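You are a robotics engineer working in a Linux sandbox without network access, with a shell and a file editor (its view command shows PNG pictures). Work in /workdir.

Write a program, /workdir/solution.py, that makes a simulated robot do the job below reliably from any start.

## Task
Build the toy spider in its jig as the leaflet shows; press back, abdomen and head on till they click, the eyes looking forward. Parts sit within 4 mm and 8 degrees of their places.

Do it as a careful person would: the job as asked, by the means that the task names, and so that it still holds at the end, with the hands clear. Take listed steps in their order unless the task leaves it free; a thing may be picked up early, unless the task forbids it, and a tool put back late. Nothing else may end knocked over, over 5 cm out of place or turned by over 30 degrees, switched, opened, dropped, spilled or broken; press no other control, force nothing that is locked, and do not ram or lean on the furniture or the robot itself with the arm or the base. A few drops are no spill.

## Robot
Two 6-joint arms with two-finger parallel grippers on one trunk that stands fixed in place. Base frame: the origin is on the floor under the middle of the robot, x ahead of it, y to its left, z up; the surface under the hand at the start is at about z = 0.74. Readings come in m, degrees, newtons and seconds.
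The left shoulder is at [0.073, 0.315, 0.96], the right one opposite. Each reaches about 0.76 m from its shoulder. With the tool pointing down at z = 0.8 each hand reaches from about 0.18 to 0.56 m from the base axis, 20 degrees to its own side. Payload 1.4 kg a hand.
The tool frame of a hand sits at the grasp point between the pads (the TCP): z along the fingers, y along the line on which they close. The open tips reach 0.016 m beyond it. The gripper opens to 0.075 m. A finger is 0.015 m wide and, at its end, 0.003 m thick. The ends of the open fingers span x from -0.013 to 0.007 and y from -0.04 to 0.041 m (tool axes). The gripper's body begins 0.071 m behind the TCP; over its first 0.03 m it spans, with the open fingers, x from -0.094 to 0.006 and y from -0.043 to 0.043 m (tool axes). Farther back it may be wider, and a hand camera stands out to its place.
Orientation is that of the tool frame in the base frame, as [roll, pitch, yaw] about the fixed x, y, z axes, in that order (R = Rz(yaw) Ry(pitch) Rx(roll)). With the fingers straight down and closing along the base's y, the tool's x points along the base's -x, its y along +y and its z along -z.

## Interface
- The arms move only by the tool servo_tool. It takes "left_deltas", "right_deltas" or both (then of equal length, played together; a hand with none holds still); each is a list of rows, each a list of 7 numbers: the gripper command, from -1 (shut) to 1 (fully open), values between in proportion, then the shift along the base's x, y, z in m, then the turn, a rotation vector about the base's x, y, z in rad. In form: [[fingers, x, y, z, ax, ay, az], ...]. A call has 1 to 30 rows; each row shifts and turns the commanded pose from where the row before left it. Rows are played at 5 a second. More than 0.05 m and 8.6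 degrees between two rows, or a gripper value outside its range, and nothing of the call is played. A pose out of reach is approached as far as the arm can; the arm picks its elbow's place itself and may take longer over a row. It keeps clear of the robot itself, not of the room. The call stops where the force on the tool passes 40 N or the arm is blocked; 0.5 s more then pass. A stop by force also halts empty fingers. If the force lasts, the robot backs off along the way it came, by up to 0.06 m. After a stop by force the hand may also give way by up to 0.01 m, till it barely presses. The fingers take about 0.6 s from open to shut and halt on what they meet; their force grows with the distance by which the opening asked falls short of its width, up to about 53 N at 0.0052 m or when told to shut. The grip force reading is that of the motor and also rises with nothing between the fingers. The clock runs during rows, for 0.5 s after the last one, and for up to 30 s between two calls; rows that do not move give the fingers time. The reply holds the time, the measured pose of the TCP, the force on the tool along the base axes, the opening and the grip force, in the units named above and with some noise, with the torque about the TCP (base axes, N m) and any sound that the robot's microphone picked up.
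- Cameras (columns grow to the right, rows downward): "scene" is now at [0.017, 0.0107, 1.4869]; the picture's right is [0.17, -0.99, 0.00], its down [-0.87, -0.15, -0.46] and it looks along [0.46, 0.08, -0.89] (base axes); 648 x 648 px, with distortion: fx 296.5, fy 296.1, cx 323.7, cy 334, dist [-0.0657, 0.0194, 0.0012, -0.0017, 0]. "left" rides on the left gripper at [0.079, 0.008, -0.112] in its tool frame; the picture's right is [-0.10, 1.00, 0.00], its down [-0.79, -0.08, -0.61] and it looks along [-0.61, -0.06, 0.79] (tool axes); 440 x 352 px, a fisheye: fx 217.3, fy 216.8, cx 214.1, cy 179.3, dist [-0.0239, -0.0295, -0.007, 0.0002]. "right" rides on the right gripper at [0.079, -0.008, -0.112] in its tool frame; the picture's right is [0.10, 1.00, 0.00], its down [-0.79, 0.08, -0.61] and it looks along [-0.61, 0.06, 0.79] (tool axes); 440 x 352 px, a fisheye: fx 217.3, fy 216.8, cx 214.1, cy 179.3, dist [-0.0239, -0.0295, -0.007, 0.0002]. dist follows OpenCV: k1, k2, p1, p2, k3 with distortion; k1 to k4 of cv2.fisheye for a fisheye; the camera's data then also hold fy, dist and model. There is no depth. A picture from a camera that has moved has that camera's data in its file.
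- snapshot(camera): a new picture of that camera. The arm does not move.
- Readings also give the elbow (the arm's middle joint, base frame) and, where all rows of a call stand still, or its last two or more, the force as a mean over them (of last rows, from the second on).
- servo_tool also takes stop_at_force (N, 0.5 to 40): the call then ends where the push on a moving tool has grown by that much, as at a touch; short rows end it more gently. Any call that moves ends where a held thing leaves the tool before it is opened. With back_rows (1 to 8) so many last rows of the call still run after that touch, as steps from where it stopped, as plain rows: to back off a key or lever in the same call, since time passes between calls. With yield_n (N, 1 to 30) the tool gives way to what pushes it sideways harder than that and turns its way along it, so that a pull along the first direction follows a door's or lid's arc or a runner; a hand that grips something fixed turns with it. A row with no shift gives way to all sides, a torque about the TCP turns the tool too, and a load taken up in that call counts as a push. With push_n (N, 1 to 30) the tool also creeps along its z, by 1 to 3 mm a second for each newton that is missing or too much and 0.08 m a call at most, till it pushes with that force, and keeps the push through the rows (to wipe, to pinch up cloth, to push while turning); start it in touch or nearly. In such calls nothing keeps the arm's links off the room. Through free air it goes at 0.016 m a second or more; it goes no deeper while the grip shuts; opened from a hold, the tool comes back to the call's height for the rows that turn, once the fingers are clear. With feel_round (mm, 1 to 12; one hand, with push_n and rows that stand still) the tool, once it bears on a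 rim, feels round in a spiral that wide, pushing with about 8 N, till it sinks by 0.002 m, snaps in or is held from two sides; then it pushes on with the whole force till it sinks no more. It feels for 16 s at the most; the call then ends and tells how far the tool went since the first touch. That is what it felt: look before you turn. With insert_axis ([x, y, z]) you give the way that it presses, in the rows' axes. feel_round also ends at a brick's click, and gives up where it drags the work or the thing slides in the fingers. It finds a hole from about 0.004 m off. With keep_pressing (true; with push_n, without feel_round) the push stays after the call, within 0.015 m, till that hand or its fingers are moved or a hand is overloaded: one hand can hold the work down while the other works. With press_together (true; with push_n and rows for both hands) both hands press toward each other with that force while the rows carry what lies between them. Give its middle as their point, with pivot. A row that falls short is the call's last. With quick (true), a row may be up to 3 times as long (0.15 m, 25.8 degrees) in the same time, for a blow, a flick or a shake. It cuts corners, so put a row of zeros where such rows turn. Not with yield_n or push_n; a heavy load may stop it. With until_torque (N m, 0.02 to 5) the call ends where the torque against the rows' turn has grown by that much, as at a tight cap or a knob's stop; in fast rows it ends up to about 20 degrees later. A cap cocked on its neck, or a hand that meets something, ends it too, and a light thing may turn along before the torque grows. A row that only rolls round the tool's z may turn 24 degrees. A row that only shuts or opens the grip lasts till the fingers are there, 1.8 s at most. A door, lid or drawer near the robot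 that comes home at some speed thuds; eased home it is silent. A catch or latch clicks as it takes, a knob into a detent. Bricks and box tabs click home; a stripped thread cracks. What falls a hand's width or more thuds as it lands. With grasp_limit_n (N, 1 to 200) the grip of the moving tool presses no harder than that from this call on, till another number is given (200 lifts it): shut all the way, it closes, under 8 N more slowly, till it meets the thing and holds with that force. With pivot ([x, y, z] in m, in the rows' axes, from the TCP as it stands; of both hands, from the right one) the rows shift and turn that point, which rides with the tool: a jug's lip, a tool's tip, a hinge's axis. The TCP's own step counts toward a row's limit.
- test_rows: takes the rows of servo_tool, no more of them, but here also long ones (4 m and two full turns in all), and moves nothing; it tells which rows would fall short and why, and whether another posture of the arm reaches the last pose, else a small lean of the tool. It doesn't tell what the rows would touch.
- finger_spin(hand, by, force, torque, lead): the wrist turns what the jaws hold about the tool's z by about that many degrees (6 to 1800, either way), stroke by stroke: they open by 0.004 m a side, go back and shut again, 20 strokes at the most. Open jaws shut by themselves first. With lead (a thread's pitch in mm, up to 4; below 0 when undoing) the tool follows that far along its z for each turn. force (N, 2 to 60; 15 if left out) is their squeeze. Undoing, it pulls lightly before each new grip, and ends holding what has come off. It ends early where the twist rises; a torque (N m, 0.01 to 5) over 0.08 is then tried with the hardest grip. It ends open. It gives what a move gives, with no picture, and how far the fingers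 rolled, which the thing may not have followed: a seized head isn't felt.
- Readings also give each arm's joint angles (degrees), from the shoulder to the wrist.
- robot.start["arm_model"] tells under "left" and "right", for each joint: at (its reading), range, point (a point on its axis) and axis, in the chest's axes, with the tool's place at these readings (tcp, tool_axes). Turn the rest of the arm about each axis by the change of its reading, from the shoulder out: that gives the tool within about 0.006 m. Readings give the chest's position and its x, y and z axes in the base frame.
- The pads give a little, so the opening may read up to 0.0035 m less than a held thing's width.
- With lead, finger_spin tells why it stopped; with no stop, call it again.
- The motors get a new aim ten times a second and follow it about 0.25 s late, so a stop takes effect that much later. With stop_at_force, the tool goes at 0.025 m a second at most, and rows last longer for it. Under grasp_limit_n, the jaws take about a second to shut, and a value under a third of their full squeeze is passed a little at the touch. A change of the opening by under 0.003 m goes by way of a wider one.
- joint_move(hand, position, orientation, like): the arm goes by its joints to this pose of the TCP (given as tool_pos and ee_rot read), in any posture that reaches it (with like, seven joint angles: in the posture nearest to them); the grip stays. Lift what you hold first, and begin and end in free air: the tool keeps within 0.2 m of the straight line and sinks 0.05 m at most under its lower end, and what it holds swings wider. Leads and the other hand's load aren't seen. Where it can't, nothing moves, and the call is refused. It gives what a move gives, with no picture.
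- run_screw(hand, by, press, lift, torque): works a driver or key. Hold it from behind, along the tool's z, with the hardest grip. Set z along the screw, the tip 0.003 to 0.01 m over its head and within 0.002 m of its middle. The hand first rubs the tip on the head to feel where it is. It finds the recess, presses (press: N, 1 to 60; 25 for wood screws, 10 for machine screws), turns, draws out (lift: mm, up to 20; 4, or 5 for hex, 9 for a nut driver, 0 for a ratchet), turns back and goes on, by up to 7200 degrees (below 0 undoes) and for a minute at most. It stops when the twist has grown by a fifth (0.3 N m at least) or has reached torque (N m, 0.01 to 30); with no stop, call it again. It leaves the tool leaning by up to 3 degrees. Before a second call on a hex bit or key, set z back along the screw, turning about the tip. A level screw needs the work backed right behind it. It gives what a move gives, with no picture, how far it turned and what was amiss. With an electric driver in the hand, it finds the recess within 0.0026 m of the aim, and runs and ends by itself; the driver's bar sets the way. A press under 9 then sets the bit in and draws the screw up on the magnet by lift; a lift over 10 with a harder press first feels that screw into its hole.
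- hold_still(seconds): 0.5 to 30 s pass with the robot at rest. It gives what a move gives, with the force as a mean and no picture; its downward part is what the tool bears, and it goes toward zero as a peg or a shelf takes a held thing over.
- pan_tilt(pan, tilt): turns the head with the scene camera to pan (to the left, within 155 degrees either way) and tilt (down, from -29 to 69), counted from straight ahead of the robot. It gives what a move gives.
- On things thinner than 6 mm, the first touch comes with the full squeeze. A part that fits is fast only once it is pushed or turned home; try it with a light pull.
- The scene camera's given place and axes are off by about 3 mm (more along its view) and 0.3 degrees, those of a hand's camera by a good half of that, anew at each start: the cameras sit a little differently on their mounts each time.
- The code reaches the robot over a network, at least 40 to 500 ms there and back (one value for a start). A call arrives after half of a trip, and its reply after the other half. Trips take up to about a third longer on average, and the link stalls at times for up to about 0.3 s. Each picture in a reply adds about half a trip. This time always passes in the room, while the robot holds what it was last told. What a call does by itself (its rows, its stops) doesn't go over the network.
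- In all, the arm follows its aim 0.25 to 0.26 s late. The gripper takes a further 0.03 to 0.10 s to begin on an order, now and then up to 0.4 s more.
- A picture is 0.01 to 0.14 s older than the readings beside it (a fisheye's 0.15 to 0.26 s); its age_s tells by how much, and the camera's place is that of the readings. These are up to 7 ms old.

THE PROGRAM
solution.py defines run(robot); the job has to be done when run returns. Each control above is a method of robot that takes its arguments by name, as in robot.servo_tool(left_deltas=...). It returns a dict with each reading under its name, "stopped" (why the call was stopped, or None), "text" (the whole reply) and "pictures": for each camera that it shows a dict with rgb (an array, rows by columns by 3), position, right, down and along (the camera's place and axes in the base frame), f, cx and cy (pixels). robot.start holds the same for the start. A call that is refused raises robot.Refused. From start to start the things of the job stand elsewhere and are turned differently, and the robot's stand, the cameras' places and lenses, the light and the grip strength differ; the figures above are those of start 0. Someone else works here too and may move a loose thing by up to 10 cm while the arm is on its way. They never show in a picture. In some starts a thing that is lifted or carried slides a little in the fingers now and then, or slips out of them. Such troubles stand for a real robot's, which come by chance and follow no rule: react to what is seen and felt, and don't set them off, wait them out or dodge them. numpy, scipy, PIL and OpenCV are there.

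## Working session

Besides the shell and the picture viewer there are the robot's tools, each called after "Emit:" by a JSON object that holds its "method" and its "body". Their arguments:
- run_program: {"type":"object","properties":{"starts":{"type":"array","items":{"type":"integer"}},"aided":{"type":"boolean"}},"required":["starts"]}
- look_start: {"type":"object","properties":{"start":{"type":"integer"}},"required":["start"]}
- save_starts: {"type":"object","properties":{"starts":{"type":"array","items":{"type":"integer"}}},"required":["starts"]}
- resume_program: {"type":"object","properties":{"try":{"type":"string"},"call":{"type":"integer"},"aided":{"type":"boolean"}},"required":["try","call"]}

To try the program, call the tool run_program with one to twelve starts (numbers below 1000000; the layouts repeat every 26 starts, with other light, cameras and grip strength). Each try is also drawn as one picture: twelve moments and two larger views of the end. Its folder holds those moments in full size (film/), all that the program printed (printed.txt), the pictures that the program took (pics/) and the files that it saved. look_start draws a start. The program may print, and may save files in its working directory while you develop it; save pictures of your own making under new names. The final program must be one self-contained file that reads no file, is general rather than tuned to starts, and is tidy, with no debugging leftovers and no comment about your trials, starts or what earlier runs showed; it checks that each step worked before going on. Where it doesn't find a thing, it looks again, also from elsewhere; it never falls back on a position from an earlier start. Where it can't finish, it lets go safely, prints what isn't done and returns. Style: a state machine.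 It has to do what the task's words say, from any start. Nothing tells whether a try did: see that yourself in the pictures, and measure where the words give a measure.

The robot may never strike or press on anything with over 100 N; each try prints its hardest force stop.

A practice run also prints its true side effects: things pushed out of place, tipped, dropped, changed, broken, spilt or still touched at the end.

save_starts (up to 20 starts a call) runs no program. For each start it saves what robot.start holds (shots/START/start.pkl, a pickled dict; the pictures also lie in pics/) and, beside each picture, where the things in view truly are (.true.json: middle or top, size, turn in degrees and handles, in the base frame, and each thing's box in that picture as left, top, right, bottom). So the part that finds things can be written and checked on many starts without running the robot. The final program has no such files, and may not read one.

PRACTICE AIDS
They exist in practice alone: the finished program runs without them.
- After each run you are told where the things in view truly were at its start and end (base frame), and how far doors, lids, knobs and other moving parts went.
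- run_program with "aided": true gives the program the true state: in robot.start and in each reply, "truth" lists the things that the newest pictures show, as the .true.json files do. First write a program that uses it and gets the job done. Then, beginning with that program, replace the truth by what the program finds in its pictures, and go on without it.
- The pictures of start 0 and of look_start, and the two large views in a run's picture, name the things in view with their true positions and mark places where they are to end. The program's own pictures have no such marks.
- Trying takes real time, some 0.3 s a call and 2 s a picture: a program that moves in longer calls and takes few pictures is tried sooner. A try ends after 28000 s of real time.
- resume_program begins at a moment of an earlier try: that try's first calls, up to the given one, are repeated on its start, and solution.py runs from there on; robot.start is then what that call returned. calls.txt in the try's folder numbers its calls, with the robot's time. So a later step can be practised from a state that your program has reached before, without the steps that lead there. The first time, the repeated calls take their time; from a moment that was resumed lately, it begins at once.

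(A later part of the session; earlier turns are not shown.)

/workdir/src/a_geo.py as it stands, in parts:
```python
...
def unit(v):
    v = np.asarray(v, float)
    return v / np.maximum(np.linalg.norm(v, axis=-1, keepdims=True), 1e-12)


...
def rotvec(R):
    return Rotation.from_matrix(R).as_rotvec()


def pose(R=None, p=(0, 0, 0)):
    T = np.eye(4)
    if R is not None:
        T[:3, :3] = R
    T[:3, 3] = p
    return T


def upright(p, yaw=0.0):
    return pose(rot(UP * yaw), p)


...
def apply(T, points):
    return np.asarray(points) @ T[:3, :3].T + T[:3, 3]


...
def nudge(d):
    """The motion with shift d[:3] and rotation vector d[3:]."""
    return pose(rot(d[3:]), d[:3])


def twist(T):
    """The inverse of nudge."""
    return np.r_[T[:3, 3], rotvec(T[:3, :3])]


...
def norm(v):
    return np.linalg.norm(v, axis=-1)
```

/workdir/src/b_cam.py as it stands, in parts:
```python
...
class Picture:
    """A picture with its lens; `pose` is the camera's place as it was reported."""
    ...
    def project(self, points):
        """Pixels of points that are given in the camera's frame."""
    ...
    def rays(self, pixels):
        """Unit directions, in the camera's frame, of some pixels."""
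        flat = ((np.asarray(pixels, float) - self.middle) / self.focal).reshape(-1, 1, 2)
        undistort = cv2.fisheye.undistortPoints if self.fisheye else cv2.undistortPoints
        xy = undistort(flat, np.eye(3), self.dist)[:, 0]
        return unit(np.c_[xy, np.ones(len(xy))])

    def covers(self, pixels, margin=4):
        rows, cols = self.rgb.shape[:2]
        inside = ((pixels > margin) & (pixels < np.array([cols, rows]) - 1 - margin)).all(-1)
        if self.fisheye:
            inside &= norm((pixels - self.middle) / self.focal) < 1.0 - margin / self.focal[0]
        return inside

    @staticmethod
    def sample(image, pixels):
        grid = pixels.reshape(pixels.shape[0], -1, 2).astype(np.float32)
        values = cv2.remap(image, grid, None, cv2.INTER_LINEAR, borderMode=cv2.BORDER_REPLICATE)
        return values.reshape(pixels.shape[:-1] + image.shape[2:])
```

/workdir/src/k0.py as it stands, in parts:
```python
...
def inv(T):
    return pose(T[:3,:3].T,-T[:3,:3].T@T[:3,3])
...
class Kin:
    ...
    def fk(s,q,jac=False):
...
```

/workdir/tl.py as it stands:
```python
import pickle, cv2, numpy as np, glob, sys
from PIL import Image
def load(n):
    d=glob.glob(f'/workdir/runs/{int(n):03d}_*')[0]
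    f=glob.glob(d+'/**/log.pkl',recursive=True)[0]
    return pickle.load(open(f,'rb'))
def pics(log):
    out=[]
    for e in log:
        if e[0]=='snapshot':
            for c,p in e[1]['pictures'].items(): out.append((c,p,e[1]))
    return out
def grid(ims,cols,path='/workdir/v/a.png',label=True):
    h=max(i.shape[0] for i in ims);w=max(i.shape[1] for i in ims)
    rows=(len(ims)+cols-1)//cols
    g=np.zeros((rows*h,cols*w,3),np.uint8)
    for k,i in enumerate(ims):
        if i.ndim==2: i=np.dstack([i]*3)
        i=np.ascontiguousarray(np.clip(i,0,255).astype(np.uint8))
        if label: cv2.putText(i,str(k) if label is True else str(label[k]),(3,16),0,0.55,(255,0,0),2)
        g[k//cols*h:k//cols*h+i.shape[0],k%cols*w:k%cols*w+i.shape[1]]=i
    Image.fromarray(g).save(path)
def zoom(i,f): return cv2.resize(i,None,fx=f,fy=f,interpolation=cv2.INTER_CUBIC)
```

View /workdir/v/a.png

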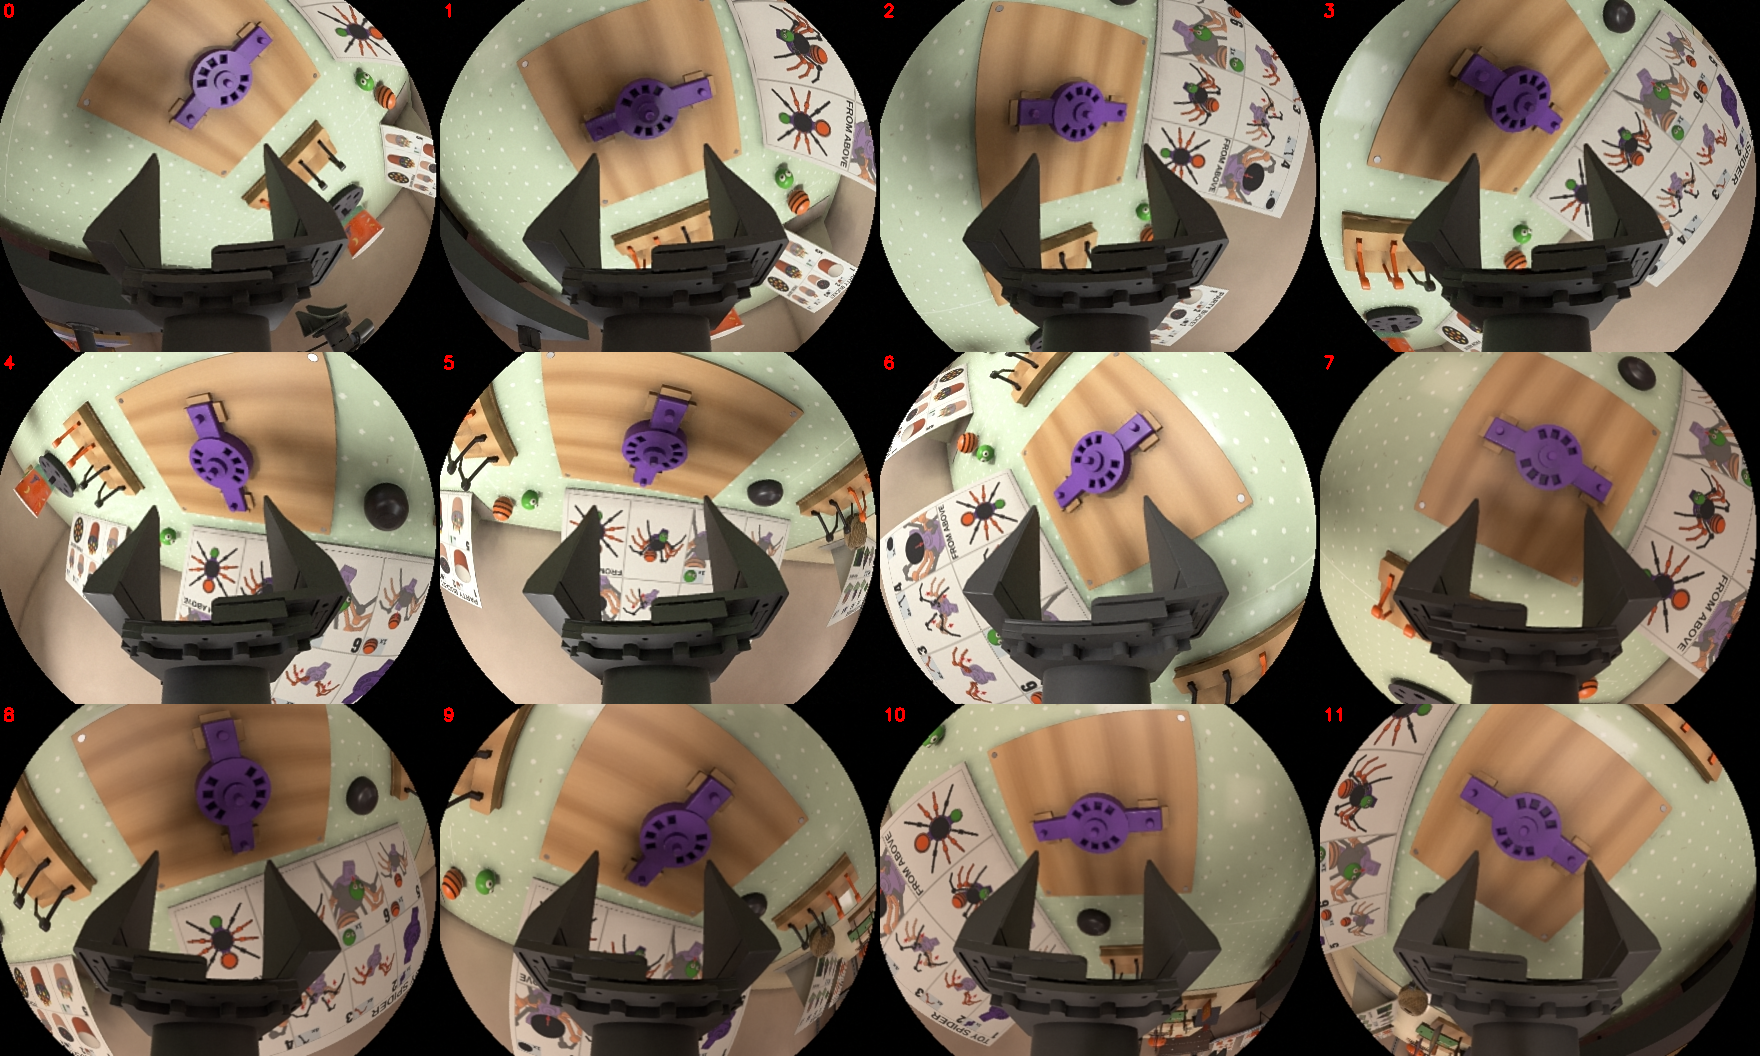

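```bash
cd /workdir; cat > src/c_solid.py <<'EOF'
# ---------------------------------------------------------------- solids and their outlines

TABLE, WOOD, PURPLE, HOLE, ORANGE, BLACK, GREEN, WHITE, ROBOT = range(9)
PALETTE = np.array([(172, 180, 148), (170, 128, 86), (85, 52, 112), (32, 18, 42), (200, 85, 32),
                    (48, 41, 37), (68, 122, 38), (195, 180, 160), (48, 45, 38)], np.float32)


def tint(rgb):
    """Brightness and two hues on a log scale, where light and colour cast only add constants."""
    r, g, b = np.moveaxis(np.log(rgb + 18.0), -1, 0)
    return np.stack([0.2 * (r + g + b), 1.3 * (r - g), 0.8 * (b - g)], -1)


TINTS = tint(PALETTE)


def ring(radius, z=0.0, n=48):
    a = (np.arange(n) + 0.5) * 2 * np.pi / n
    return np.c_[radius * np.cos(a), radius * np.sin(a), np.full(n, z)]


def box(xs, ys, zs):
    return np.array(list(itertools.product(xs, ys, zs)), float)


def drum(radius, z0, z1, n=48):
    return np.vstack([ring(radius, z0, n), ring(radius, z1, n)])


def ball(radius, z0=None, z1=None, n=16):
    """A ball about the origin, or its slice between two heights."""
    low = np.arcsin(max(-0.995, -1 if z0 is None else z0 / radius))
    high = np.arcsin(min(0.995, 1 if z1 is None else z1 / radius))
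    angles = np.linspace(low, high, 2 + int((high - low) * n / (2 * np.pi)))
    return np.vstack([ring(radius * np.cos(a), radius * np.sin(a), n) for a in angles])


def facing(direction):
    """A rotation that takes z into the given direction."""
    axis = np.cross(UP, direction)
    return rot(unit(axis) * np.arctan2(norm(axis), direction[2]))


def rod(a, b, radius):
    a, b = np.asarray(a, float), np.asarray(b, float)
    ends = np.vstack([ball(radius, z1=0), ball(radius, z0=0) + UP * norm(b - a)])
    return ends @ facing(b - a).T + a


class Solid:
    """A union of convex pieces, each (corners in mm, colour), sampled along all their edges."""

    def __init__(self, pieces, step=1.2):
        self.corners = np.vstack([corners for corners, _ in pieces]) * MM
        self.pieces, rows, first = [], [], 0
        for corners, colour in pieces:
            hull = ConvexHull(corners * MM)
            middle = (hull.min_bound + hull.max_bound) / 2
            planes = hull.equations[np.unique(hull.equations.round(6), axis=0, return_index=True)[1]]
            self.pieces.append((planes, colour, middle, norm(hull.points - middle).max()))
            for face, k in itertools.product(range(len(hull.simplices)), range(3)):
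                other = hull.neighbors[face, k]
                n1, n2 = hull.equations[face, :3], hull.equations[other, :3]
                if other > face and n1 @ n2 < 1 - 1e-7:
                    i, j = hull.simplices[face, k - 1], hull.simplices[face, k - 2]
                    length = norm(corners[i] - corners[j])
                    count = int(length / step + 0.75)
                    rows += [(first + i, first + j, (m + 0.5) / count, colour, *n1, *n2) for m in range(count)]
            first += len(corners)
        rows = np.array(rows)
        self.ends, self.share = rows[:, :2].astype(int), rows[:, 2:3]
        a, b = self.corners[self.ends[:, 0]], self.corners[self.ends[:, 1]]
        self.points, self.tangents = a + self.share * (b - a), unit(b - a)
        self.colours, self.n1, self.n2 = rows[:, 3].astype(int), rows[:, 4:7], rows[:, 7:]
        self.sharp = (self.n1 * self.n2).sum(1) < 0.85

    def edges(self, eye):
        """The samples that may lie on an outline seen from `eye`, and their outward directions."""
        sight = eye - self.points
        front1, front2 = (sight * self.n1).sum(1) > 0, (sight * self.n2).sum(1) > 0
        index = np.flatnonzero((front1 != front2) | (self.sharp & front1))
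        sight, mean = unit(sight[index]), self.n1[index] + self.n2[index]
        across = unit(np.cross(self.tangents[index], sight))
        across *= np.sign((across * mean).sum(1, keepdims=True))
        smooth = unit(mean - sight * (mean * sight).sum(1, keepdims=True))
        return index, np.where(self.sharp[index, None], across, smooth)

    def cast(self, eye, rays):
        """Distance and colour of the first piece that each ray meets."""
        depth, colours = np.full(len(rays), np.inf), np.full(len(rays), TABLE)
        for planes, colour, middle, radius in self.pieces:
            offset = middle - eye
            near = np.flatnonzero(offset @ offset - np.maximum(rays @ offset, 0) ** 2 < radius ** 2)
            if len(near):
                slope = rays[near] @ planes[:, :3].T + 1e-12
                t = -(planes[:, :3] @ eye + planes[:, 3]) / slope
                enter, leave = np.where(slope < 0, t, 0).max(1), np.where(slope > 0, t, np.inf).min(1)
                hit = (enter < leave) & (enter < depth[near])
                depth[near[hit]], colours[near[hit]] = enter[hit], colour
        return depth, colours

    def distance(self, points):
        """A lower bound of each point's distance from the solid, below zero inside it."""
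        return np.min([(points @ p[:, :3].T + p[:, 3]).max(1) for p, _, _, _ in self.pieces], axis=0)


def cast(scene, rays):
    """Depth, colour and owner along rays; `scene` lists (solid, pose in the camera's frame)."""
    hits = [solid.cast(inv(T)[:3, 3], rays @ T[:3, :3]) for solid, T in scene]
    depths, colours = map(np.array, zip(*hits))
    owner, each = depths.argmin(0), np.arange(len(rays))
    depth = depths[owner, each]
    return depth, colours[owner, each], np.where(np.isfinite(depth), owner, -1)


class Outline:
    """The colour edges that a solid at pose T (camera frame) should show among other solids."""

    def __init__(self, picture, solid, T, others=(), most=500):
        self.picture = picture
        eye = inv(T)[:3, 3]
        index, outward = solid.edges(eye)
        seen = np.flatnonzero(picture.covers(picture.project(apply(T, solid.points[index]))))
        seen = seen[np.linspace(0, len(seen) - 1, min(len(seen), 2 * most)).astype(int)]
        index, outward = index[seen], outward[seen]
        points = solid.points[index]
        outward = outward * (norm(points - eye) / picture.focal[0])[:, None]
        probes = np.vstack([points + k * outward for k in (-2.0, -0.5, 0.5, 3.0)])
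        _, colour, owner = cast([(solid, T), *others], unit(apply(T, probes)))
        colour, owner = colour.reshape(4, -1), owner.reshape(4, -1)
        good = (colour[0] == colour[1]) & (colour[2] == colour[3]) & (colour[1] != colour[2])
        good &= (owner[1] == 0) & (colour[2] != ROBOT)
        good &= (colour[1] == solid.colours[index]) | ((owner[2] == 0) & (colour[2] == solid.colours[index]))
        step = TINTS[colour[1]] - TINTS[colour[2]]
        good &= norm(step) > 0.2
        self.index, self.points, self.outward, self.step = index[good], points[good], outward[good], step[good]
        self.colours = colour[1][good]

    def __len__(self):
        return len(self.points)

    def pixels(self, T):
        uv = self.picture.project(apply(T, self.points))
        return uv, unit(self.picture.project(apply(T, self.points + self.outward)) - uv)

    def normals(self, T):
        points = apply(T, self.points)
        along = np.cross(unit(points), self.outward @ T[:3, :3].T)
        tangent = unit(self.picture.project(points + along) - self.picture.project(points))
        return np.c_[tangent[:, 1], -tangent[:, 0]]

    def likeness(self, change):
        """How well changes of tint across the edges (samples x places x 3) suit the expected ones."""
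        size = norm(self.step)[:, None]
        along = np.maximum((change * self.step[:, None]).sum(-1) / size, 0)
        return np.minimum(along / (0.7 * size), 1) * (along / (norm(change) + 1e-6)) ** 2

    def scores(self, poses, blur=1.5):
        """Mean likeness of the outline at each of many poses near its own."""
        if len(self) == 0:
            return np.zeros(len(poses))
        image, results = self.picture.tints(blur), []
        for chunk in np.array_split(np.asarray(poses), 1 + len(poses) * len(self) // 200000):
            spots = []
            for side in (-1, 1):
                points = self.points + side * (1 + 0.8 * blur) * self.outward
                points = (chunk[:, :3, :3] @ points.T).transpose(2, 0, 1) + chunk[:, :3, 3]
                spots.append(self.picture.sample(image, self.picture.project(points)))
            results.append(self.likeness(spots[0] - spots[1]).mean(0))
        return np.concatenate(results)

    def match(self, T, reach):
        """Seek each edge within `reach` pixels of where pose T puts it."""
        uv, self.normal = self.picture.project(apply(T, self.points)), self.normals(T)
        if len(self) == 0:
            self.found, self.weight = uv, np.zeros(0)
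            return
        offsets = np.arange(-int(2 * reach) - 6, int(2 * reach) + 7) * 0.5
        line = uv[:, None] + offsets[:, None] * self.normal[:, None]
        side = 0.6 * self.normal[:, None, ::-1] * (1, -1)
        profile = sum(self.picture.sample(self.picture.rgb, line + k * side) for k in (-1, 0, 1)) / 3
        tints, offsets = tint(profile), offsets[3:-3]
        like = self.likeness(tints[:, :-6] - tints[:, 6:])
        slope = norm(profile[:, 1:-5] - profile[:, 5:-1])
        before, here, after = slope[:, :-2], slope[:, 1:-1], slope[:, 2:]
        like, offsets = like[:, 1:-1] * ((here >= before) & (here > after)), offsets[1:-1]
        best = (like * np.sqrt(here) * np.exp(-0.5 * (offsets / (reach + 0.5)) ** 2)).argmax(1)
        pick = np.arange(len(best)), best
        bend = np.maximum(2 * here[pick] - before[pick] - after[pick], 1e-6)
        offset = offsets[best] + np.clip(0.25 * (after[pick] - before[pick]) / bend, -0.5, 0.5)
        self.found = uv + offset[:, None] * self.normal
        self.weight = np.clip((like[pick] - 0.12) / 0.3, 0, 1)

    def misses(self, T):
        return ((self.picture.project(apply(T, self.points)) - self.found) * self.normal).sum(1)

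    def agreement(self, T, within=1.0):
        """The share of the outline that was found where pose T puts it."""
        return float(((np.abs(self.misses(T)) < within) * (self.weight > 0.2)).sum() / max(len(self), 1))


EOF
python3 - <<'EOF'
s=open('/workdir/src/b_cam.py').read()
s=s.replace('''    @staticmethod
    def sample''','''    def tints(self, blur):
        if blur not in self.maps:
            self.maps[blur] = tint(cv2.GaussianBlur(self.rgb, (0, 0), blur))
        return self.maps[blur]

    @staticmethod
    def sample''')
open('/workdir/src/b_cam.py','w').write(s)
EOF
cat > dev.py <<'EOF'
from tl import *
import time
for f in ('a_geo','b_cam','c_solid'): exec(compile(open(f'/workdir/src/{f}.py').read(),f,'exec'))
np.set_printoptions(precision=3,suppress=True,linewidth=200)
def shots(log):
    out=[];last=log[0][1]
    for e in log:
        if e[0]=='snapshot':
            for c,p in e[1]['pictures'].items():
                q=Picture(p);q.cam=c;q.read=last;q.truth=e[1].get('truth');out.append(q)
        elif 'left_tool_pos' in e[1]: last=e[1]
    return out
def toolT(r,h): return pose(Rotation.from_euler('xyz',r[h+'_ee_rot'],degrees=True).as_matrix(),r[h+'_tool_pos'])
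def draw(pic,items,f=3,crop=None,gam=0.7):
    im=zoom((255*(pic.rgb/255)**gam).astype(np.uint8),f)
    for o,T in items:
        uv=pic.project(apply(T,o.points))
        ok=(np.abs(o.misses(T))<1)&(o.weight>0.2) if hasattr(o,'found') else np.ones(len(uv),bool)
        for p,k in zip(uv,ok):
            cv2.circle(im,tuple(np.round((p+0.5)*f-0.5).astype(int)),1,(0,255,255) if k else (255,0,0),-1)
    if crop is not None:
        x,y,w,h=crop; x=int(np.clip(x,0,pic.rgb.shape[1]-w));y=int(np.clip(y,0,pic.rgb.shape[0]-h)); im=im[y*f:(y+h)*f,x*f:(x+w)*f]
    return im
def on_plane(pic,C,uv,z):
    d=pic.rays(uv)@C[:3,:3].T
    return C[:3,3]+d*((z-C[2,3])/d[:,2])[:,None]
def gn(fun,x,wfun,prior=None,its=4,eps=1e-5,c=0.6):
    for it in range(its):
        r=fun(x);J=np.array([(fun(x+eps*e)-r)/eps for e in np.eye(len(x))]).T
        w=wfun/(1+(r/c)**2)
        H=J.T@(J*w[:,None]);g=J.T@(w*r)
        if prior is not None: H=H+np.diag(prior);g=g+prior*x
        x=x-np.linalg.solve(H,g)
    return x,H
def fit(pic,solids,T,others,reaches=(6,3,1.5,1)):
    for reach in reaches:
        O=[Outline(pic,s,T,[(t,T) for t in solids if t is not s]+others) for s in solids]
        for o in O:o.match(T,reach)
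        x,H=gn(lambda x:np.concatenate([o.misses(T@nudge(x)) for o in O]),np.zeros(6),np.concatenate([o.weight for o in O]),np.r_[[1/0.01**2]*3,[1/0.05**2]*3],c=reach/2.5)
        T=T@nudge(x)
    return T,O
def coarse(pic,solid,T,others,span=7):
    o=Outline(pic,solid,T,others,most=150)
    g=np.arange(-span,span+.1,0.7)*DEG
    F=facing(unit(T[:3,3]))
    Ts=[pose(rot(F@[a,b,c]))@T for a in g for b in g for c in np.array([-4,0,4])*DEG]
    s=o.scores(Ts);return Ts[s.argmax()],s.max()
def crude_hand(w):
    P=[]
    for sg in(1,-1):
        P.append((np.vstack([box([-2,8],[sg*(w/2-2),sg*(w/2+5)],[18]),box([-65,-8],[sg*(w/2-2),sg*(w/2+35)],[-40]),box([-70,-8],[sg*(w/2-2),sg*(w/2+35)],[-72])]),ROBOT))
    P.append((box([-94,6],[-55,55],[-60,-200]),ROBOT))
    return Solid(P,20)
EOF
cat > d1.py <<'EOF'
from dev import *
S=shots(load(4)); H=[p for p in S if p.cam!='scene']
p=H[3]
uv=np.array([(448,132),(533,102),(619,117),(680,171),(414,340),(473,376),(548,381),(622,353),(98,155),(98,293),(920,262),(885,357)])/4+(90,20)-0.4
X=on_plane(p,p.pose,uv,0.762)*1000;X-=X[:8].mean(0);print(X[:,:2],norm(X),np.degrees(np.arctan2(X[:,1],X[:,0])))
S=shots(load(5));p=S[13]
X=on_plane(p,p.pose,np.array([(1253,507),(1088,588),(1021,455),(1130,357)])-(880,352),0.746)*1000;print(X,norm(X-np.roll(X,1,0)))
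p=S[0]
g=np.mgrid[0.35:0.7:0.0005,-0.17:0.17:0.0005].transpose(1,2,0)
uv=p.project(apply(inv(p.pose),np.dstack([g,np.full(g.shape[:2],0.746)])))
im=tint(p.sample(p.rgb,uv))[...,1]
m=im>np.median(im[:20])+0.2
print(g[m[:,200],200,0][[0,-1]],g[300,m[300],1][[0,-1]])
EOF
python3 d1.py
```

```text
[[-15.299  18.066]
 [ -3.942  23.097]
 [  8.702  21.865]
 [ 19.431  14.267]
 [-18.485 -14.944]
 [ -8.967 -21.675]
 [  3.366 -22.932]
 [ 15.194 -17.744]
 [-62.963  18.632]
 [-64.989  -2.626]
 [ 69.59    4.771]
 [ 68.347 -15.711]] [23.674 23.431 23.533 24.106 23.77  23.457 23.178 23.36  65.662 65.042 69.754 70.13 ] [ 130.259   99.686   68.298   36.287 -141.046 -112.475  -81.649  -49.427  163.515 -177.686    3.922  -12.946]
[[ 405.038  114.487  746.   ]
 [ 617.588  106.055  746.   ]
 [ 621.864 -120.783  746.   ]
 [ 401.822  -88.55   746.   ]] [203.062 212.717 226.878 222.39 ]
[0.408 0.617] [-0.105  0.118]
```

```bash
cd /workdir; cat >> dev.py <<'EOF'
def regrow(o,solid,pieces):
    c=np.vstack([k for k,_ in pieces])*MM
    a,b=c[solid.ends[o.index,0]],c[solid.ends[o.index,1]]
    return a+solid.share[o.index]*(b-a)
def shape_step(build,P,free,solids,obs,c=0.5,sig=3.0):
    """obs: list of ([(k,outline,Tlocal)],T); one Schur step on shape params (+ per colour edge bias)"""
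    n=len(free);builds=[build({**P,f:P[f]+0.01}) for f in free]
    Hs=np.eye(n)/sig**2;gs=np.zeros(n);rr=[]
    for O,T in obs:
        f=lambda x:np.concatenate([o.misses(T@nudge(x)@L) for k,o,L in O])
        r=f(np.zeros(6));w=np.concatenate([o.weight for k,o,L in O])/(1+(r/c)**2)
        Jp=np.array([(f(1e-5*e)-r)/1e-5 for e in np.eye(6)]).T
        Js=[]
        for b in builds:
            col=[]
            for k,o,L in O:
                old=o.points;o.points=regrow(o,solids[k],b[k]);col.append(o.misses(T@L));o.points=old
            Js.append((np.concatenate(col)-r)/0.01)
        Js=np.array(Js).T
        A=Jp.T@(Jp*w[:,None])+np.eye(6)*10;B=Jp.T@(Js*w[:,None]);Ai=np.linalg.inv(A)
        Hs+=Js.T@(Js*w[:,None])-B.T@Ai@B;gs+=Js.T@(w*r)-B.T@Ai@(Jp.T@(w*r));rr.append(r[w>0.05])
    d=-np.linalg.solve(Hs,gs)
    for f,x in zip(free,d):P[f]=round(P[f]+float(x),3)
    return np.median(np.abs(np.concatenate(rr)))*1.48
EOF
cat > d2.py <<'EOF'
from dev import *
P=dict(R=32,zt=22,rs=23.5,sl=3.75,sw=2.9,a1=15.5,a2=46.5,xf=-64,xr=73,wf=11,wr=11,zf=18,zr=18,pf=-52,pr=62,pR=4,pzf=28,pzr=28,bx0=-98,bx1=112,by0=-111,by1=111,bz=6,byaw=0,br=12,bh=28)
def build(P):
    globals().update({'_'+k:v for k,v in P.items()})
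    b=[(drum(_R,6,_zt,96),PURPLE),(box([_xf,0],[-_wf,_wf],[6,_zf]),PURPLE),(box([0,_xr],[-_wr,_wr],[6,_zr]),PURPLE),
       (drum(_br,20,_bh),PURPLE),(drum(_pR,20,38,16),PURPLE),(drum(_pR,10,_pzf,16)+[_pf,0,0],PURPLE),(drum(_pR,10,_pzr,16)+[_pr,0,0],PURPLE)]
    for s in(90,-90):
        for a in(-_a2,-_a1,_a1,_a2):
            b.append((box([_rs-_sl,_rs+_sl],[-_sw,_sw],[_zt-.02,_zt+.02])@rot(UP*(s+a)*DEG).T,HOLE))
    j=[(box([_bx0,_bx1],[_by0,_by1],[0,_bz])@rot(UP*_byaw*DEG).T,WOOD),(box([-71,-64.5],[-11,11],[6,12]),WOOD)]
    for sg in(1,-1): j+=[(box([-62,-44],[sg*11.5,sg*17.5],[6,12]),WOOD),(box([46,66],[sg*11.5,sg*17.5],[6,12]),WOOD)]
    return b,j
hand=crude_hand(75)
V=[]
for run,B,sel in((4,(0.5045,0.105,0.74),lambda S:S[:6]),(5,(0.5035,0.005,0.74),lambda S:S[:16]+S[52:])):
    for p in sel(shots(load(run))):
        if p.cam!='scene': V.append([p,inv(p.pose)@upright(B),[(hand,inv(p.pose)@toolT(p.read,p.cam))]])
for it in range(7):
    t0=time.time();b,j=build(P);sol=[Solid(b),Solid(j,4)];t1=time.time()
    obs=[]
    for v in V:
        if it==0: v[1],s=coarse(v[0],sol[0],v[1],v[2]+[(sol[1],v[1])]);print(round(s,2),end=' ')
        v[1],O=fit(v[0],sol,v[1],v[2],(8,5,3) if it==0 else (3,) if it<3 else (1.5,))
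        obs.append(([(k,o,np.eye(4)) for k,o in enumerate(O)],v[1]))
    e=shape_step(build,P,[k for k in P if k not in('R','bz','br','bh')],sol,obs,c=1.5 if it<3 else .5)
    print(t1-t0,time.time()-t1,e,P if it in(0,5,6) else '')
ims=[]
for v,(O,T) in list(zip(V,obs))[3::6]:
    c=v[0].project(T[:3,3]);ims.append(draw(v[0],[(o,T) for k,o,L in O],2,(c[0]-150,c[1]-110,300,230)))
grid(ims,3)
EOF
python3 d2.py
```

```text
0.47 0.49 0.52 0.53 0.43 0.58 0.62 0.71 0.66 0.65 0.62 0.64 0.63 0.67 0.64 0.57 0.73 0.63 0.68 0.69 0.61 0.62 0.57 0.7 0.62 0.69 0.7 0.69 0.6 0.65 0.66 0.68 0.6 0.56 0.7 0.04102826118469238 4.604876279830933 0.8880082322337459 {'R': 32, 'zt': 21.683, 'rs': 23.021, 'sl': 4.315, 'sw': 3.327, 'a1': 15.085, 'a2': 45.115, 'xf': -64.271, 'xr': 70.939, 'wf': 11.381, 'wr': 11.41, 'zf': 17.737, 'zr': 17.627, 'pf': -52.141, 'pr': 60.175, 'pR': 3.896, 'pzf': 27.141, 'pzr': 26.134, 'bx0': -103.108, 'bx1': 104.128, 'by0': -111.052, 'by1': 111.539, 'bz': 6, 'byaw': 0.007, 'br': 12, 'bh': 28}
0.03544259071350098 1.1676898002624512 0.42874448586370884 
0.04505610466003418 0.997307300567627 0.31806928919863886 
0.033585309982299805 0.9677965641021729 0.30330279985843084 
0.036733150482177734 0.9599528312683105 0.30172482246537996 
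0.036037445068359375 0.9352211952209473 0.3004380298760758 {'R': 32, 'zt': 21.592, 'rs': 22.977, 'sl': 4.434, 'sw': 3.422, 'a1': 15.035, 'a2': 45.049, 'xf': -64.672, 'xr': 71.068, 'wf': 11.596, 'wr': 11.582, 'zf': 17.215, 'zr': 17.14, 'pf': -53.052, 'pr': 59.786, 'pR': 3.899, 'pzf': 26.26, 'pzr': 25.842, 'bx0': -104.674, 'bx1': 103.822, 'by0': -111.042, 'by1': 111.587, 'bz': 6, 'byaw': 0.025, 'br': 12, 'bh': 28}
0.035985708236694336 0.8949425220489502 0.300326407740306 {'R': 32, 'zt': 21.591, 'rs': 22.976, 'sl': 4.436, 'sw': 3.424, 'a1': 15.036, 'a2': 45.047, 'xf': -64.682, 'xr': 71.071, 'wf': 11.617, 'wr': 11.582, 'zf': 17.177, 'zr': 17.136, 'pf': -53.098, 'pr': 59.809, 'pR': 3.871, 'pzf': 26.246, 'pzr': 25.861, 'bx0': -104.68, 'bx1': 103.821, 'by0': -111.045, 'by1': 111.58, 'bz': 6, 'byaw': 0.025, 'br': 12, 'bh': 28}
```

View /workdir/v/a.png

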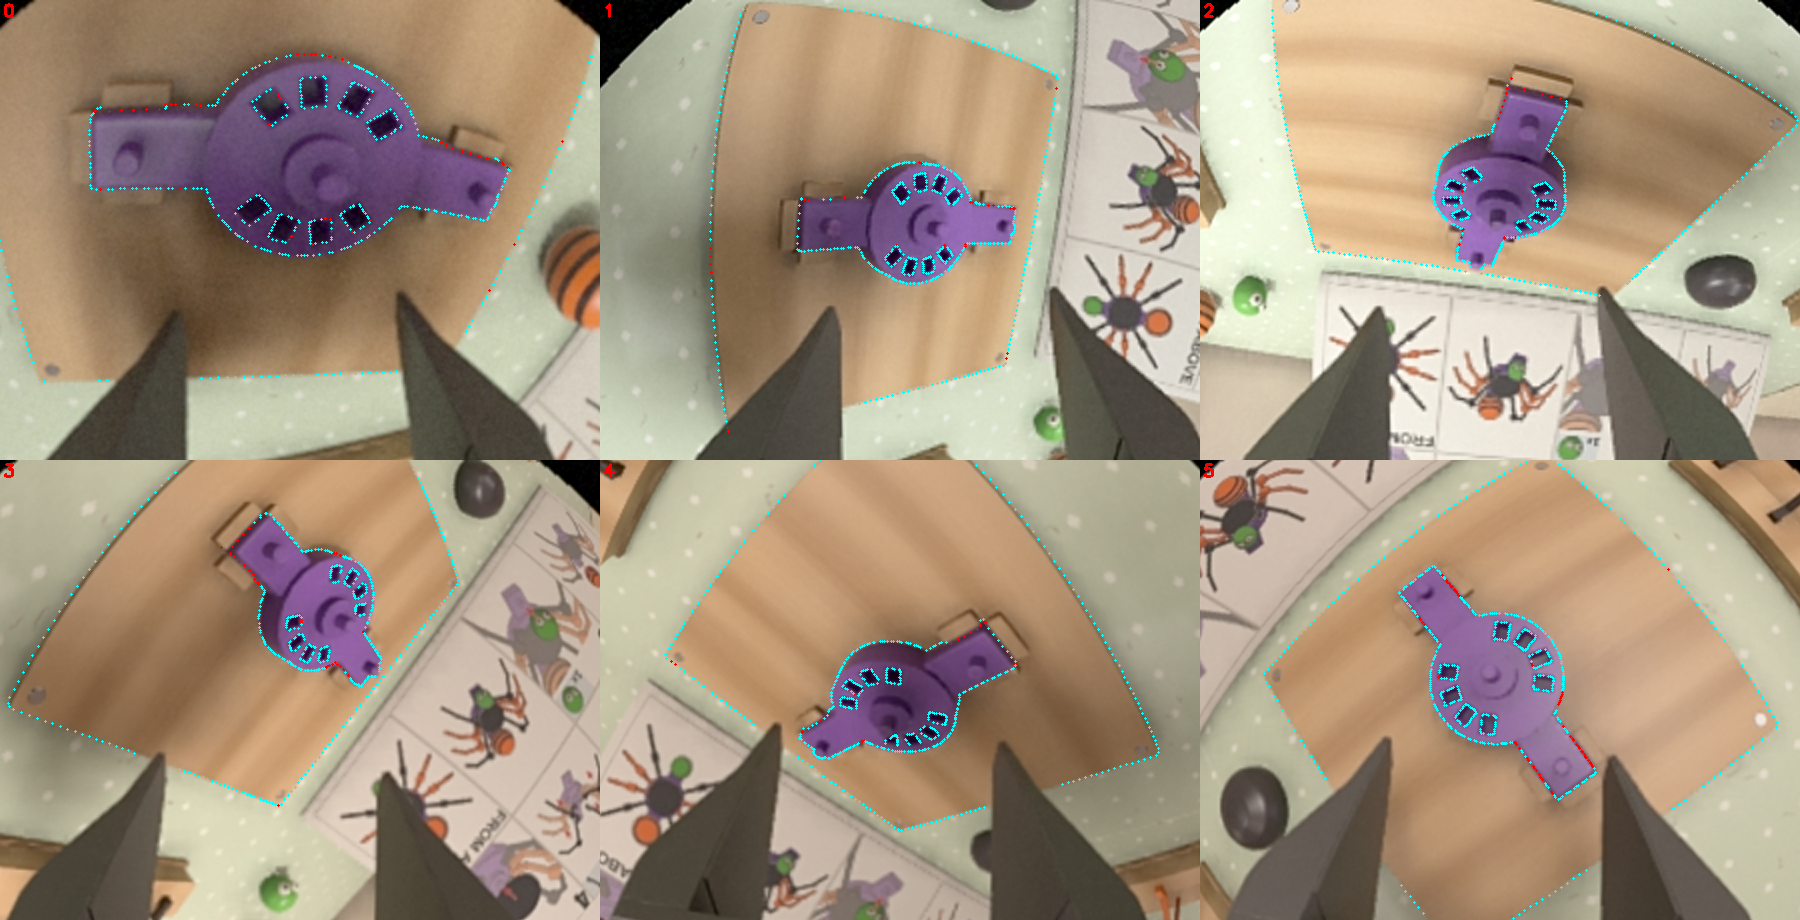

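```bash
cd /workdir; cat > d3.py <<'EOF'
exec(open('d2.py').read().split('hand=crude')[0])
P={'R': 32, 'zt': 21.7, 'rs': 23, 'sl': 4.43, 'sw': 3.42, 'a1': 15, 'a2': 45, 'xf': -64.682, 'xr': 71.071, 'wf': 11.6, 'wr': 11.6, 'zf': 17.177, 'zr': 17.136, 'pf': -53.098, 'pr': 59.809, 'pR': 3.871, 'pzf': 26.246, 'pzr': 25.861, 'bx0': -104.68, 'bx1': 103.821, 'by0': -111.045, 'by1': 111.58, 'bz': 6, 'byaw': 0.025, 'br': 12, 'bh': 28}
hand=crude_hand(75)
b,j=build(P);sol=[Solid(b),Solid(j,4)]
out=[]
for p in shots(load(5))[1:]:
    B=upright((0.5045,0.005,0.74));T=inv(p.pose)@B;oth=[(hand,inv(p.pose)@toolT(p.read,p.cam))]
    T,s=coarse(p,sol[0],T,oth+[(sol[1],T)]);T,O=fit(p,sol,T,oth,(8,5,3,1.5,1.5))
    out.append((p.cam,p.pose,B@inv(T),{k:v for k,v in p.read.items() if k!='pictures'}))
pickle.dump(out,open('cal5.pkl','wb'))
EOF
python3 d3.py; cat > d4.py <<'EOF'
from dev import *
import importlib.util
sp=importlib.util.spec_from_file_location('k0','src/k0.py');k0=importlib.util.module_from_spec(sp);sp.loader.exec_module(k0)
np.set_printoptions(precision=2,suppress=True,linewidth=200)
from scipy.optimize import least_squares
D=pickle.load(open('cal5.pkl','rb'));st=load(5)[0][1]
for h in HANDS:
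    K=k0.Kin(st,h);d=[x for x in D if x[0]==h]
    X=nudge(np.mean([twist(inv(toolT(r,h))@Cr) for _,Cr,Ct,r in d],0))
    Q=[];Tt=[];Tr=[]
    for i,(_,Cr,Ct,r) in enumerate(d):
        q=np.radians(np.array(r[h+'_joint angles'])[k0.IDX]);Q.append(q);Tt.append(Ct@inv(X));Tr.append(Cr@inv(X))
        e=np.r_[(Tt[-1][:3,3]-Tr[-1][:3,3])*1000,rotvec(Tt[-1][:3,:3]@Tr[-1][:3,:3].T)/DEG]
        f=K.fk(q)
        if h=='left' and (i%2==0 or i>14) : print(i,e,(f[:3,3]-Tr[-1][:3,3])*1000)
    def res(x,sel,mode):
        o=[]
        for i in sel:
            F,J,pts=K.fk(Q[i],True)
            ms=[(1,(pts[1]+pts[2])/2,1.2),(2,(pts[2]+pts[3])/2,0.9),(3,pts[4],0.8),(5,apply(F,[-0.0445,0,-0.1]),0.6)]
            tau=np.zeros(6)
            for k,c,m in ms:
                for jn in range(k+1): tau[jn]+=J[3:,jn]@np.cross(c-pts[jn],[0,0,-9.81*m])
            dq=x[:6]*DEG+x[6:12]*DEG*tau*(mode>0)
            M=K.fk(Q[i]+dq)@inv(F)@Tr[i]@X@nudge(x[12:18]*np.r_[[MM]*3,[DEG]*3])@inv(X)
            o.append(np.r_[(Tt[i][:3,3]-M[:3,3])*1000+x[18:21],rotvec(Tt[i][:3,:3]@M[:3,:3].T)/DEG*3])
        return np.r_[np.concatenate(o),x[:6]/10,x[6:12]/1,x[12:15]/5,x[15:18],x[18:]/3]
    for mode in(0,1):
        s=least_squares(res,np.zeros(21),args=(range(15),mode))
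        print(h,mode,s.x,'\n rms',np.sqrt((s.fun[:90].reshape(-1,6)**2).mean(0))/[1,1,1,3,3,3])
EOF
python3 d4.py
```

```text
0 [ 2.69  4.01 -2.17  1.5   1.46  0.37] [-1.04 -0.03 -0.26]
2 [ 2.29  2.46 -1.73  1.51  1.26  0.2 ] [-0.77 -0.08 -0.36]
4 [ 5.03  5.36 -0.3   1.68  0.57  0.21] [-0.72 -0.91 -0.48]
6 [ 2.66  5.63 -0.04  1.81  0.48  0.02] [-0.25 -0.37 -0.32]
8 [ 1.95  6.17 -4.85  1.01  1.19  0.28] [-0.27  0.25 -0.09]
10 [-1.09  7.88 -3.    1.71  0.64  0.2 ] [-0.35  0.38  0.3 ]
12 [-0.05  5.29 -5.66  0.82  1.51  0.52] [0.13 0.9  0.13]
14 [ 2.88  8.2  -2.17  1.2   0.96  0.49] [0.32 0.42 0.3 ]
15 [ 2.18  7.28 -2.44  1.28  0.93  0.48] [-0.36  0.34 -0.31]
16 [ 1.5   6.44 -2.39  1.22  0.91  0.35] [-0.12 -0.09  0.31]
17 [ 1.32  5.86 -2.15  1.28  0.94  0.24] [-0.09  0.19 -0.31]
18 [ 1.37  5.69 -2.4   1.25  0.9   0.25] [ 0.17 -0.01  0.33]
19 [ 1.5   6.05 -2.45  1.27  1.    0.22] [-0.64 -0.31 -0.16]
20 [ 2.11  7.15 -3.01  1.26  1.02  0.41] [-0.08 -0.19  0.13]
21 [ 1.93  7.43 -3.11  1.28  0.99  0.42] [-0.3   0.22 -0.2 ]
22 [ 2.68  8.12 -3.03  1.28  1.02  0.51] [-0.29 -0.13 -0.18]
23 [ 2.62  8.43 -3.1   1.26  1.06  0.47] [-0.2  -0.2   0.44]
24 [ 2.57  7.86 -3.57  1.58  1.15  0.4 ] [-0.54 -0.57  0.2 ]
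25 [ 2.21  7.57 -3.06  1.3   0.99  0.48] [-0.13  0.05  0.24]
26 [ 2.1   6.85 -2.42  1.26  0.95  0.38] [-0.2   0.02 -0.1 ]
27 [ 1.67  6.04 -2.32  1.28  0.94  0.31] [ 0.05 -0.19  0.23]
28 [ 2.08  6.05 -2.31  1.17  0.89  0.26] [ 0.61 -0.08  0.97]
29 [ 1.32  5.74 -3.12  1.29  1.05  0.27] [-0.16 -0.1  -0.1 ]
30 [ 1.02  5.82 -3.25  1.28  0.96  0.32] [-0.34 -0.33 -0.  ]
31 [ 1.68  6.36 -2.62  1.3   1.02  0.33] [ 0.12 -0.07 -0.04]
32 [ 2.16  7.6  -2.65  1.21  0.96  0.4 ] [-0.65 -0.27 -0.21]
33 [ 2.93  8.26 -2.45  1.26  0.96  0.56] [-0.12 -0.28  0.22]
34 [ 2.65  8.12 -2.26  1.24  0.93  0.57] [ 0.02 -0.21  0.19]
35 [ 3.07  8.15 -2.31  1.22  0.94  0.49] [0.56 0.32 0.36]
36 [ 2.99  8.29 -2.38  1.24  0.97  0.51] [-0.06  0.13 -0.26]
37 [ 2.89  7.24 -2.18  1.22  0.94  0.43] [-0.1   0.25 -0.03]
38 [ 1.61  6.55 -2.9   1.32  1.    0.33] [-0.67 -0.06 -0.46]
39 [ 1.73  6.76 -3.13  1.33  1.02  0.36] [-0.38  0.07  0.14]
40 [ 1.69  6.98 -3.21  1.31  1.04  0.38] [-0.13  0.06  0.04]
41 [ 1.7   7.28 -3.5   1.33  0.98  0.46] [-0.2  -0.12  0.25]
42 [ 1.89  6.75 -3.24  1.31  1.    0.37] [0.16 0.15 0.13]
43 [ 2.12  6.85 -2.97  1.34  1.02  0.42] [0.18 0.4  0.1 ]
44 [ 1.99  6.65 -2.78  1.25  0.9   0.41] [-0.02 -0.05 -0.49]
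45 [ 1.58  6.59 -2.31  1.27  0.92  0.35] [-0.47 -0.14 -0.07]
46 [ 1.82  6.59 -2.08  1.31  0.95  0.39] [-0.1  -0.12 -0.02]
47 [ 2.01  6.69 -1.99  1.29  0.97  0.36] [ 0.08 -0.17  0.44]
48 [ 1.9   6.38 -1.33  1.22  0.83  0.34] [-0.19 -0.32  0.19]
49 [ 1.83  6.62 -2.54  1.29  0.95  0.33] [-0.18 -0.17  0.36]
50 [ 1.17  6.83 -3.4   1.31  1.01  0.37] [ 0.03 -0.43  0.47]
left 0 [-0.18  0.65 -0.27  1.46  0.57 -0.35 -0.    0.    0.   -0.   -0.   -0.    2.43  1.35 -1.57 -0.28  0.1  -0.24 -3.88  1.15 -0.18] 
 rms [0.72 0.7  0.74 0.11 0.14 0.14]
left 1 [-0.15  0.72 -1.56  1.44  0.59 -0.32 -0.   -0.01  0.27 -0.12 -0.2  -0.01  2.5   1.59 -1.75 -0.29  0.1  -0.24 -4.08  1.13 -0.37] 
 rms [0.72 0.69 0.64 0.09 0.14 0.15]
right 0 [-0.16  2.06 -1.44  2.63 -0.18 -0.56  0.    0.    0.   -0.    0.   -0.    0.66 -2.22  1.62 -0.4  -0.11 -0.16 -5.02  3.14 -3.72] 
 rms [1.34 1.85 2.17 0.3  0.44 0.14]
right 1 [-0.1  -0.66  2.97  3.38 -0.18 -0.52 -0.    0.2  -0.93  0.15 -0.42 -0.01  0.68 -1.79  0.34 -0.4  -0.13 -0.16 -6.48  2.88  2.73] 
 rms [1.14 1.81 1.97 0.25 0.4  0.14]
```

```bash
cd /workdir; cat > d1.py <<'EOF'
from dev import *
S=shots(load(4)); H=[p for p in S if p.cam!='scene']
rack=Solid([(box([-60,60],[-92,92],[0,4]),WOOD),(box([-58,-26],[-92,92],[0,22]),WOOD)],4)
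hand=crude_hand(75)
ims=[]
for k,y in((11,0.069),(11,-0.023),(10,-0.023),(10,-0.069)):
    p=H[k];B=upright((0.387,0.35,0.74),91*DEG);T=inv(p.pose)@B;oth=[(hand,inv(p.pose)@toolT(p.read,p.cam))]
    T,s=coarse(p,rack,T,oth);T,O=fit(p,[rack],T,oth,(8,5,3,1.5,1.5));print(s,O[0].agreement(T),twist(inv(B)@p.pose@T)*1000)
    z,x=np.mgrid[0.08:-0.002:-0.0002,-0.06:0.06:0.0002]
    im=p.sample(p.rgb,p.project(apply(T,np.dstack([x,x*0+y,z]))))
    im=(255*(im/255)**.7).astype(np.uint8)
    im[::50,::3]=(0,0,255);im[::3,::50]=(0,0,255)
    ims.append(im)
grid(ims,2)
EOF
python3 d1.py
```

```text
0.6646598 0.7697841726618705 [ -7.316   0.902  -6.753  33.141 -54.985 -90.924]
0.6646598 0.7697841726618705 [ -7.316   0.902  -6.753  33.141 -54.985 -90.924]
0.64819086 0.9053254437869822 [  -1.964    3.18    -2.42    18.832  -52.718 -103.348]
0.64819086 0.9053254437869822 [  -1.964    3.18    -2.42    18.832  -52.718 -103.348]
```

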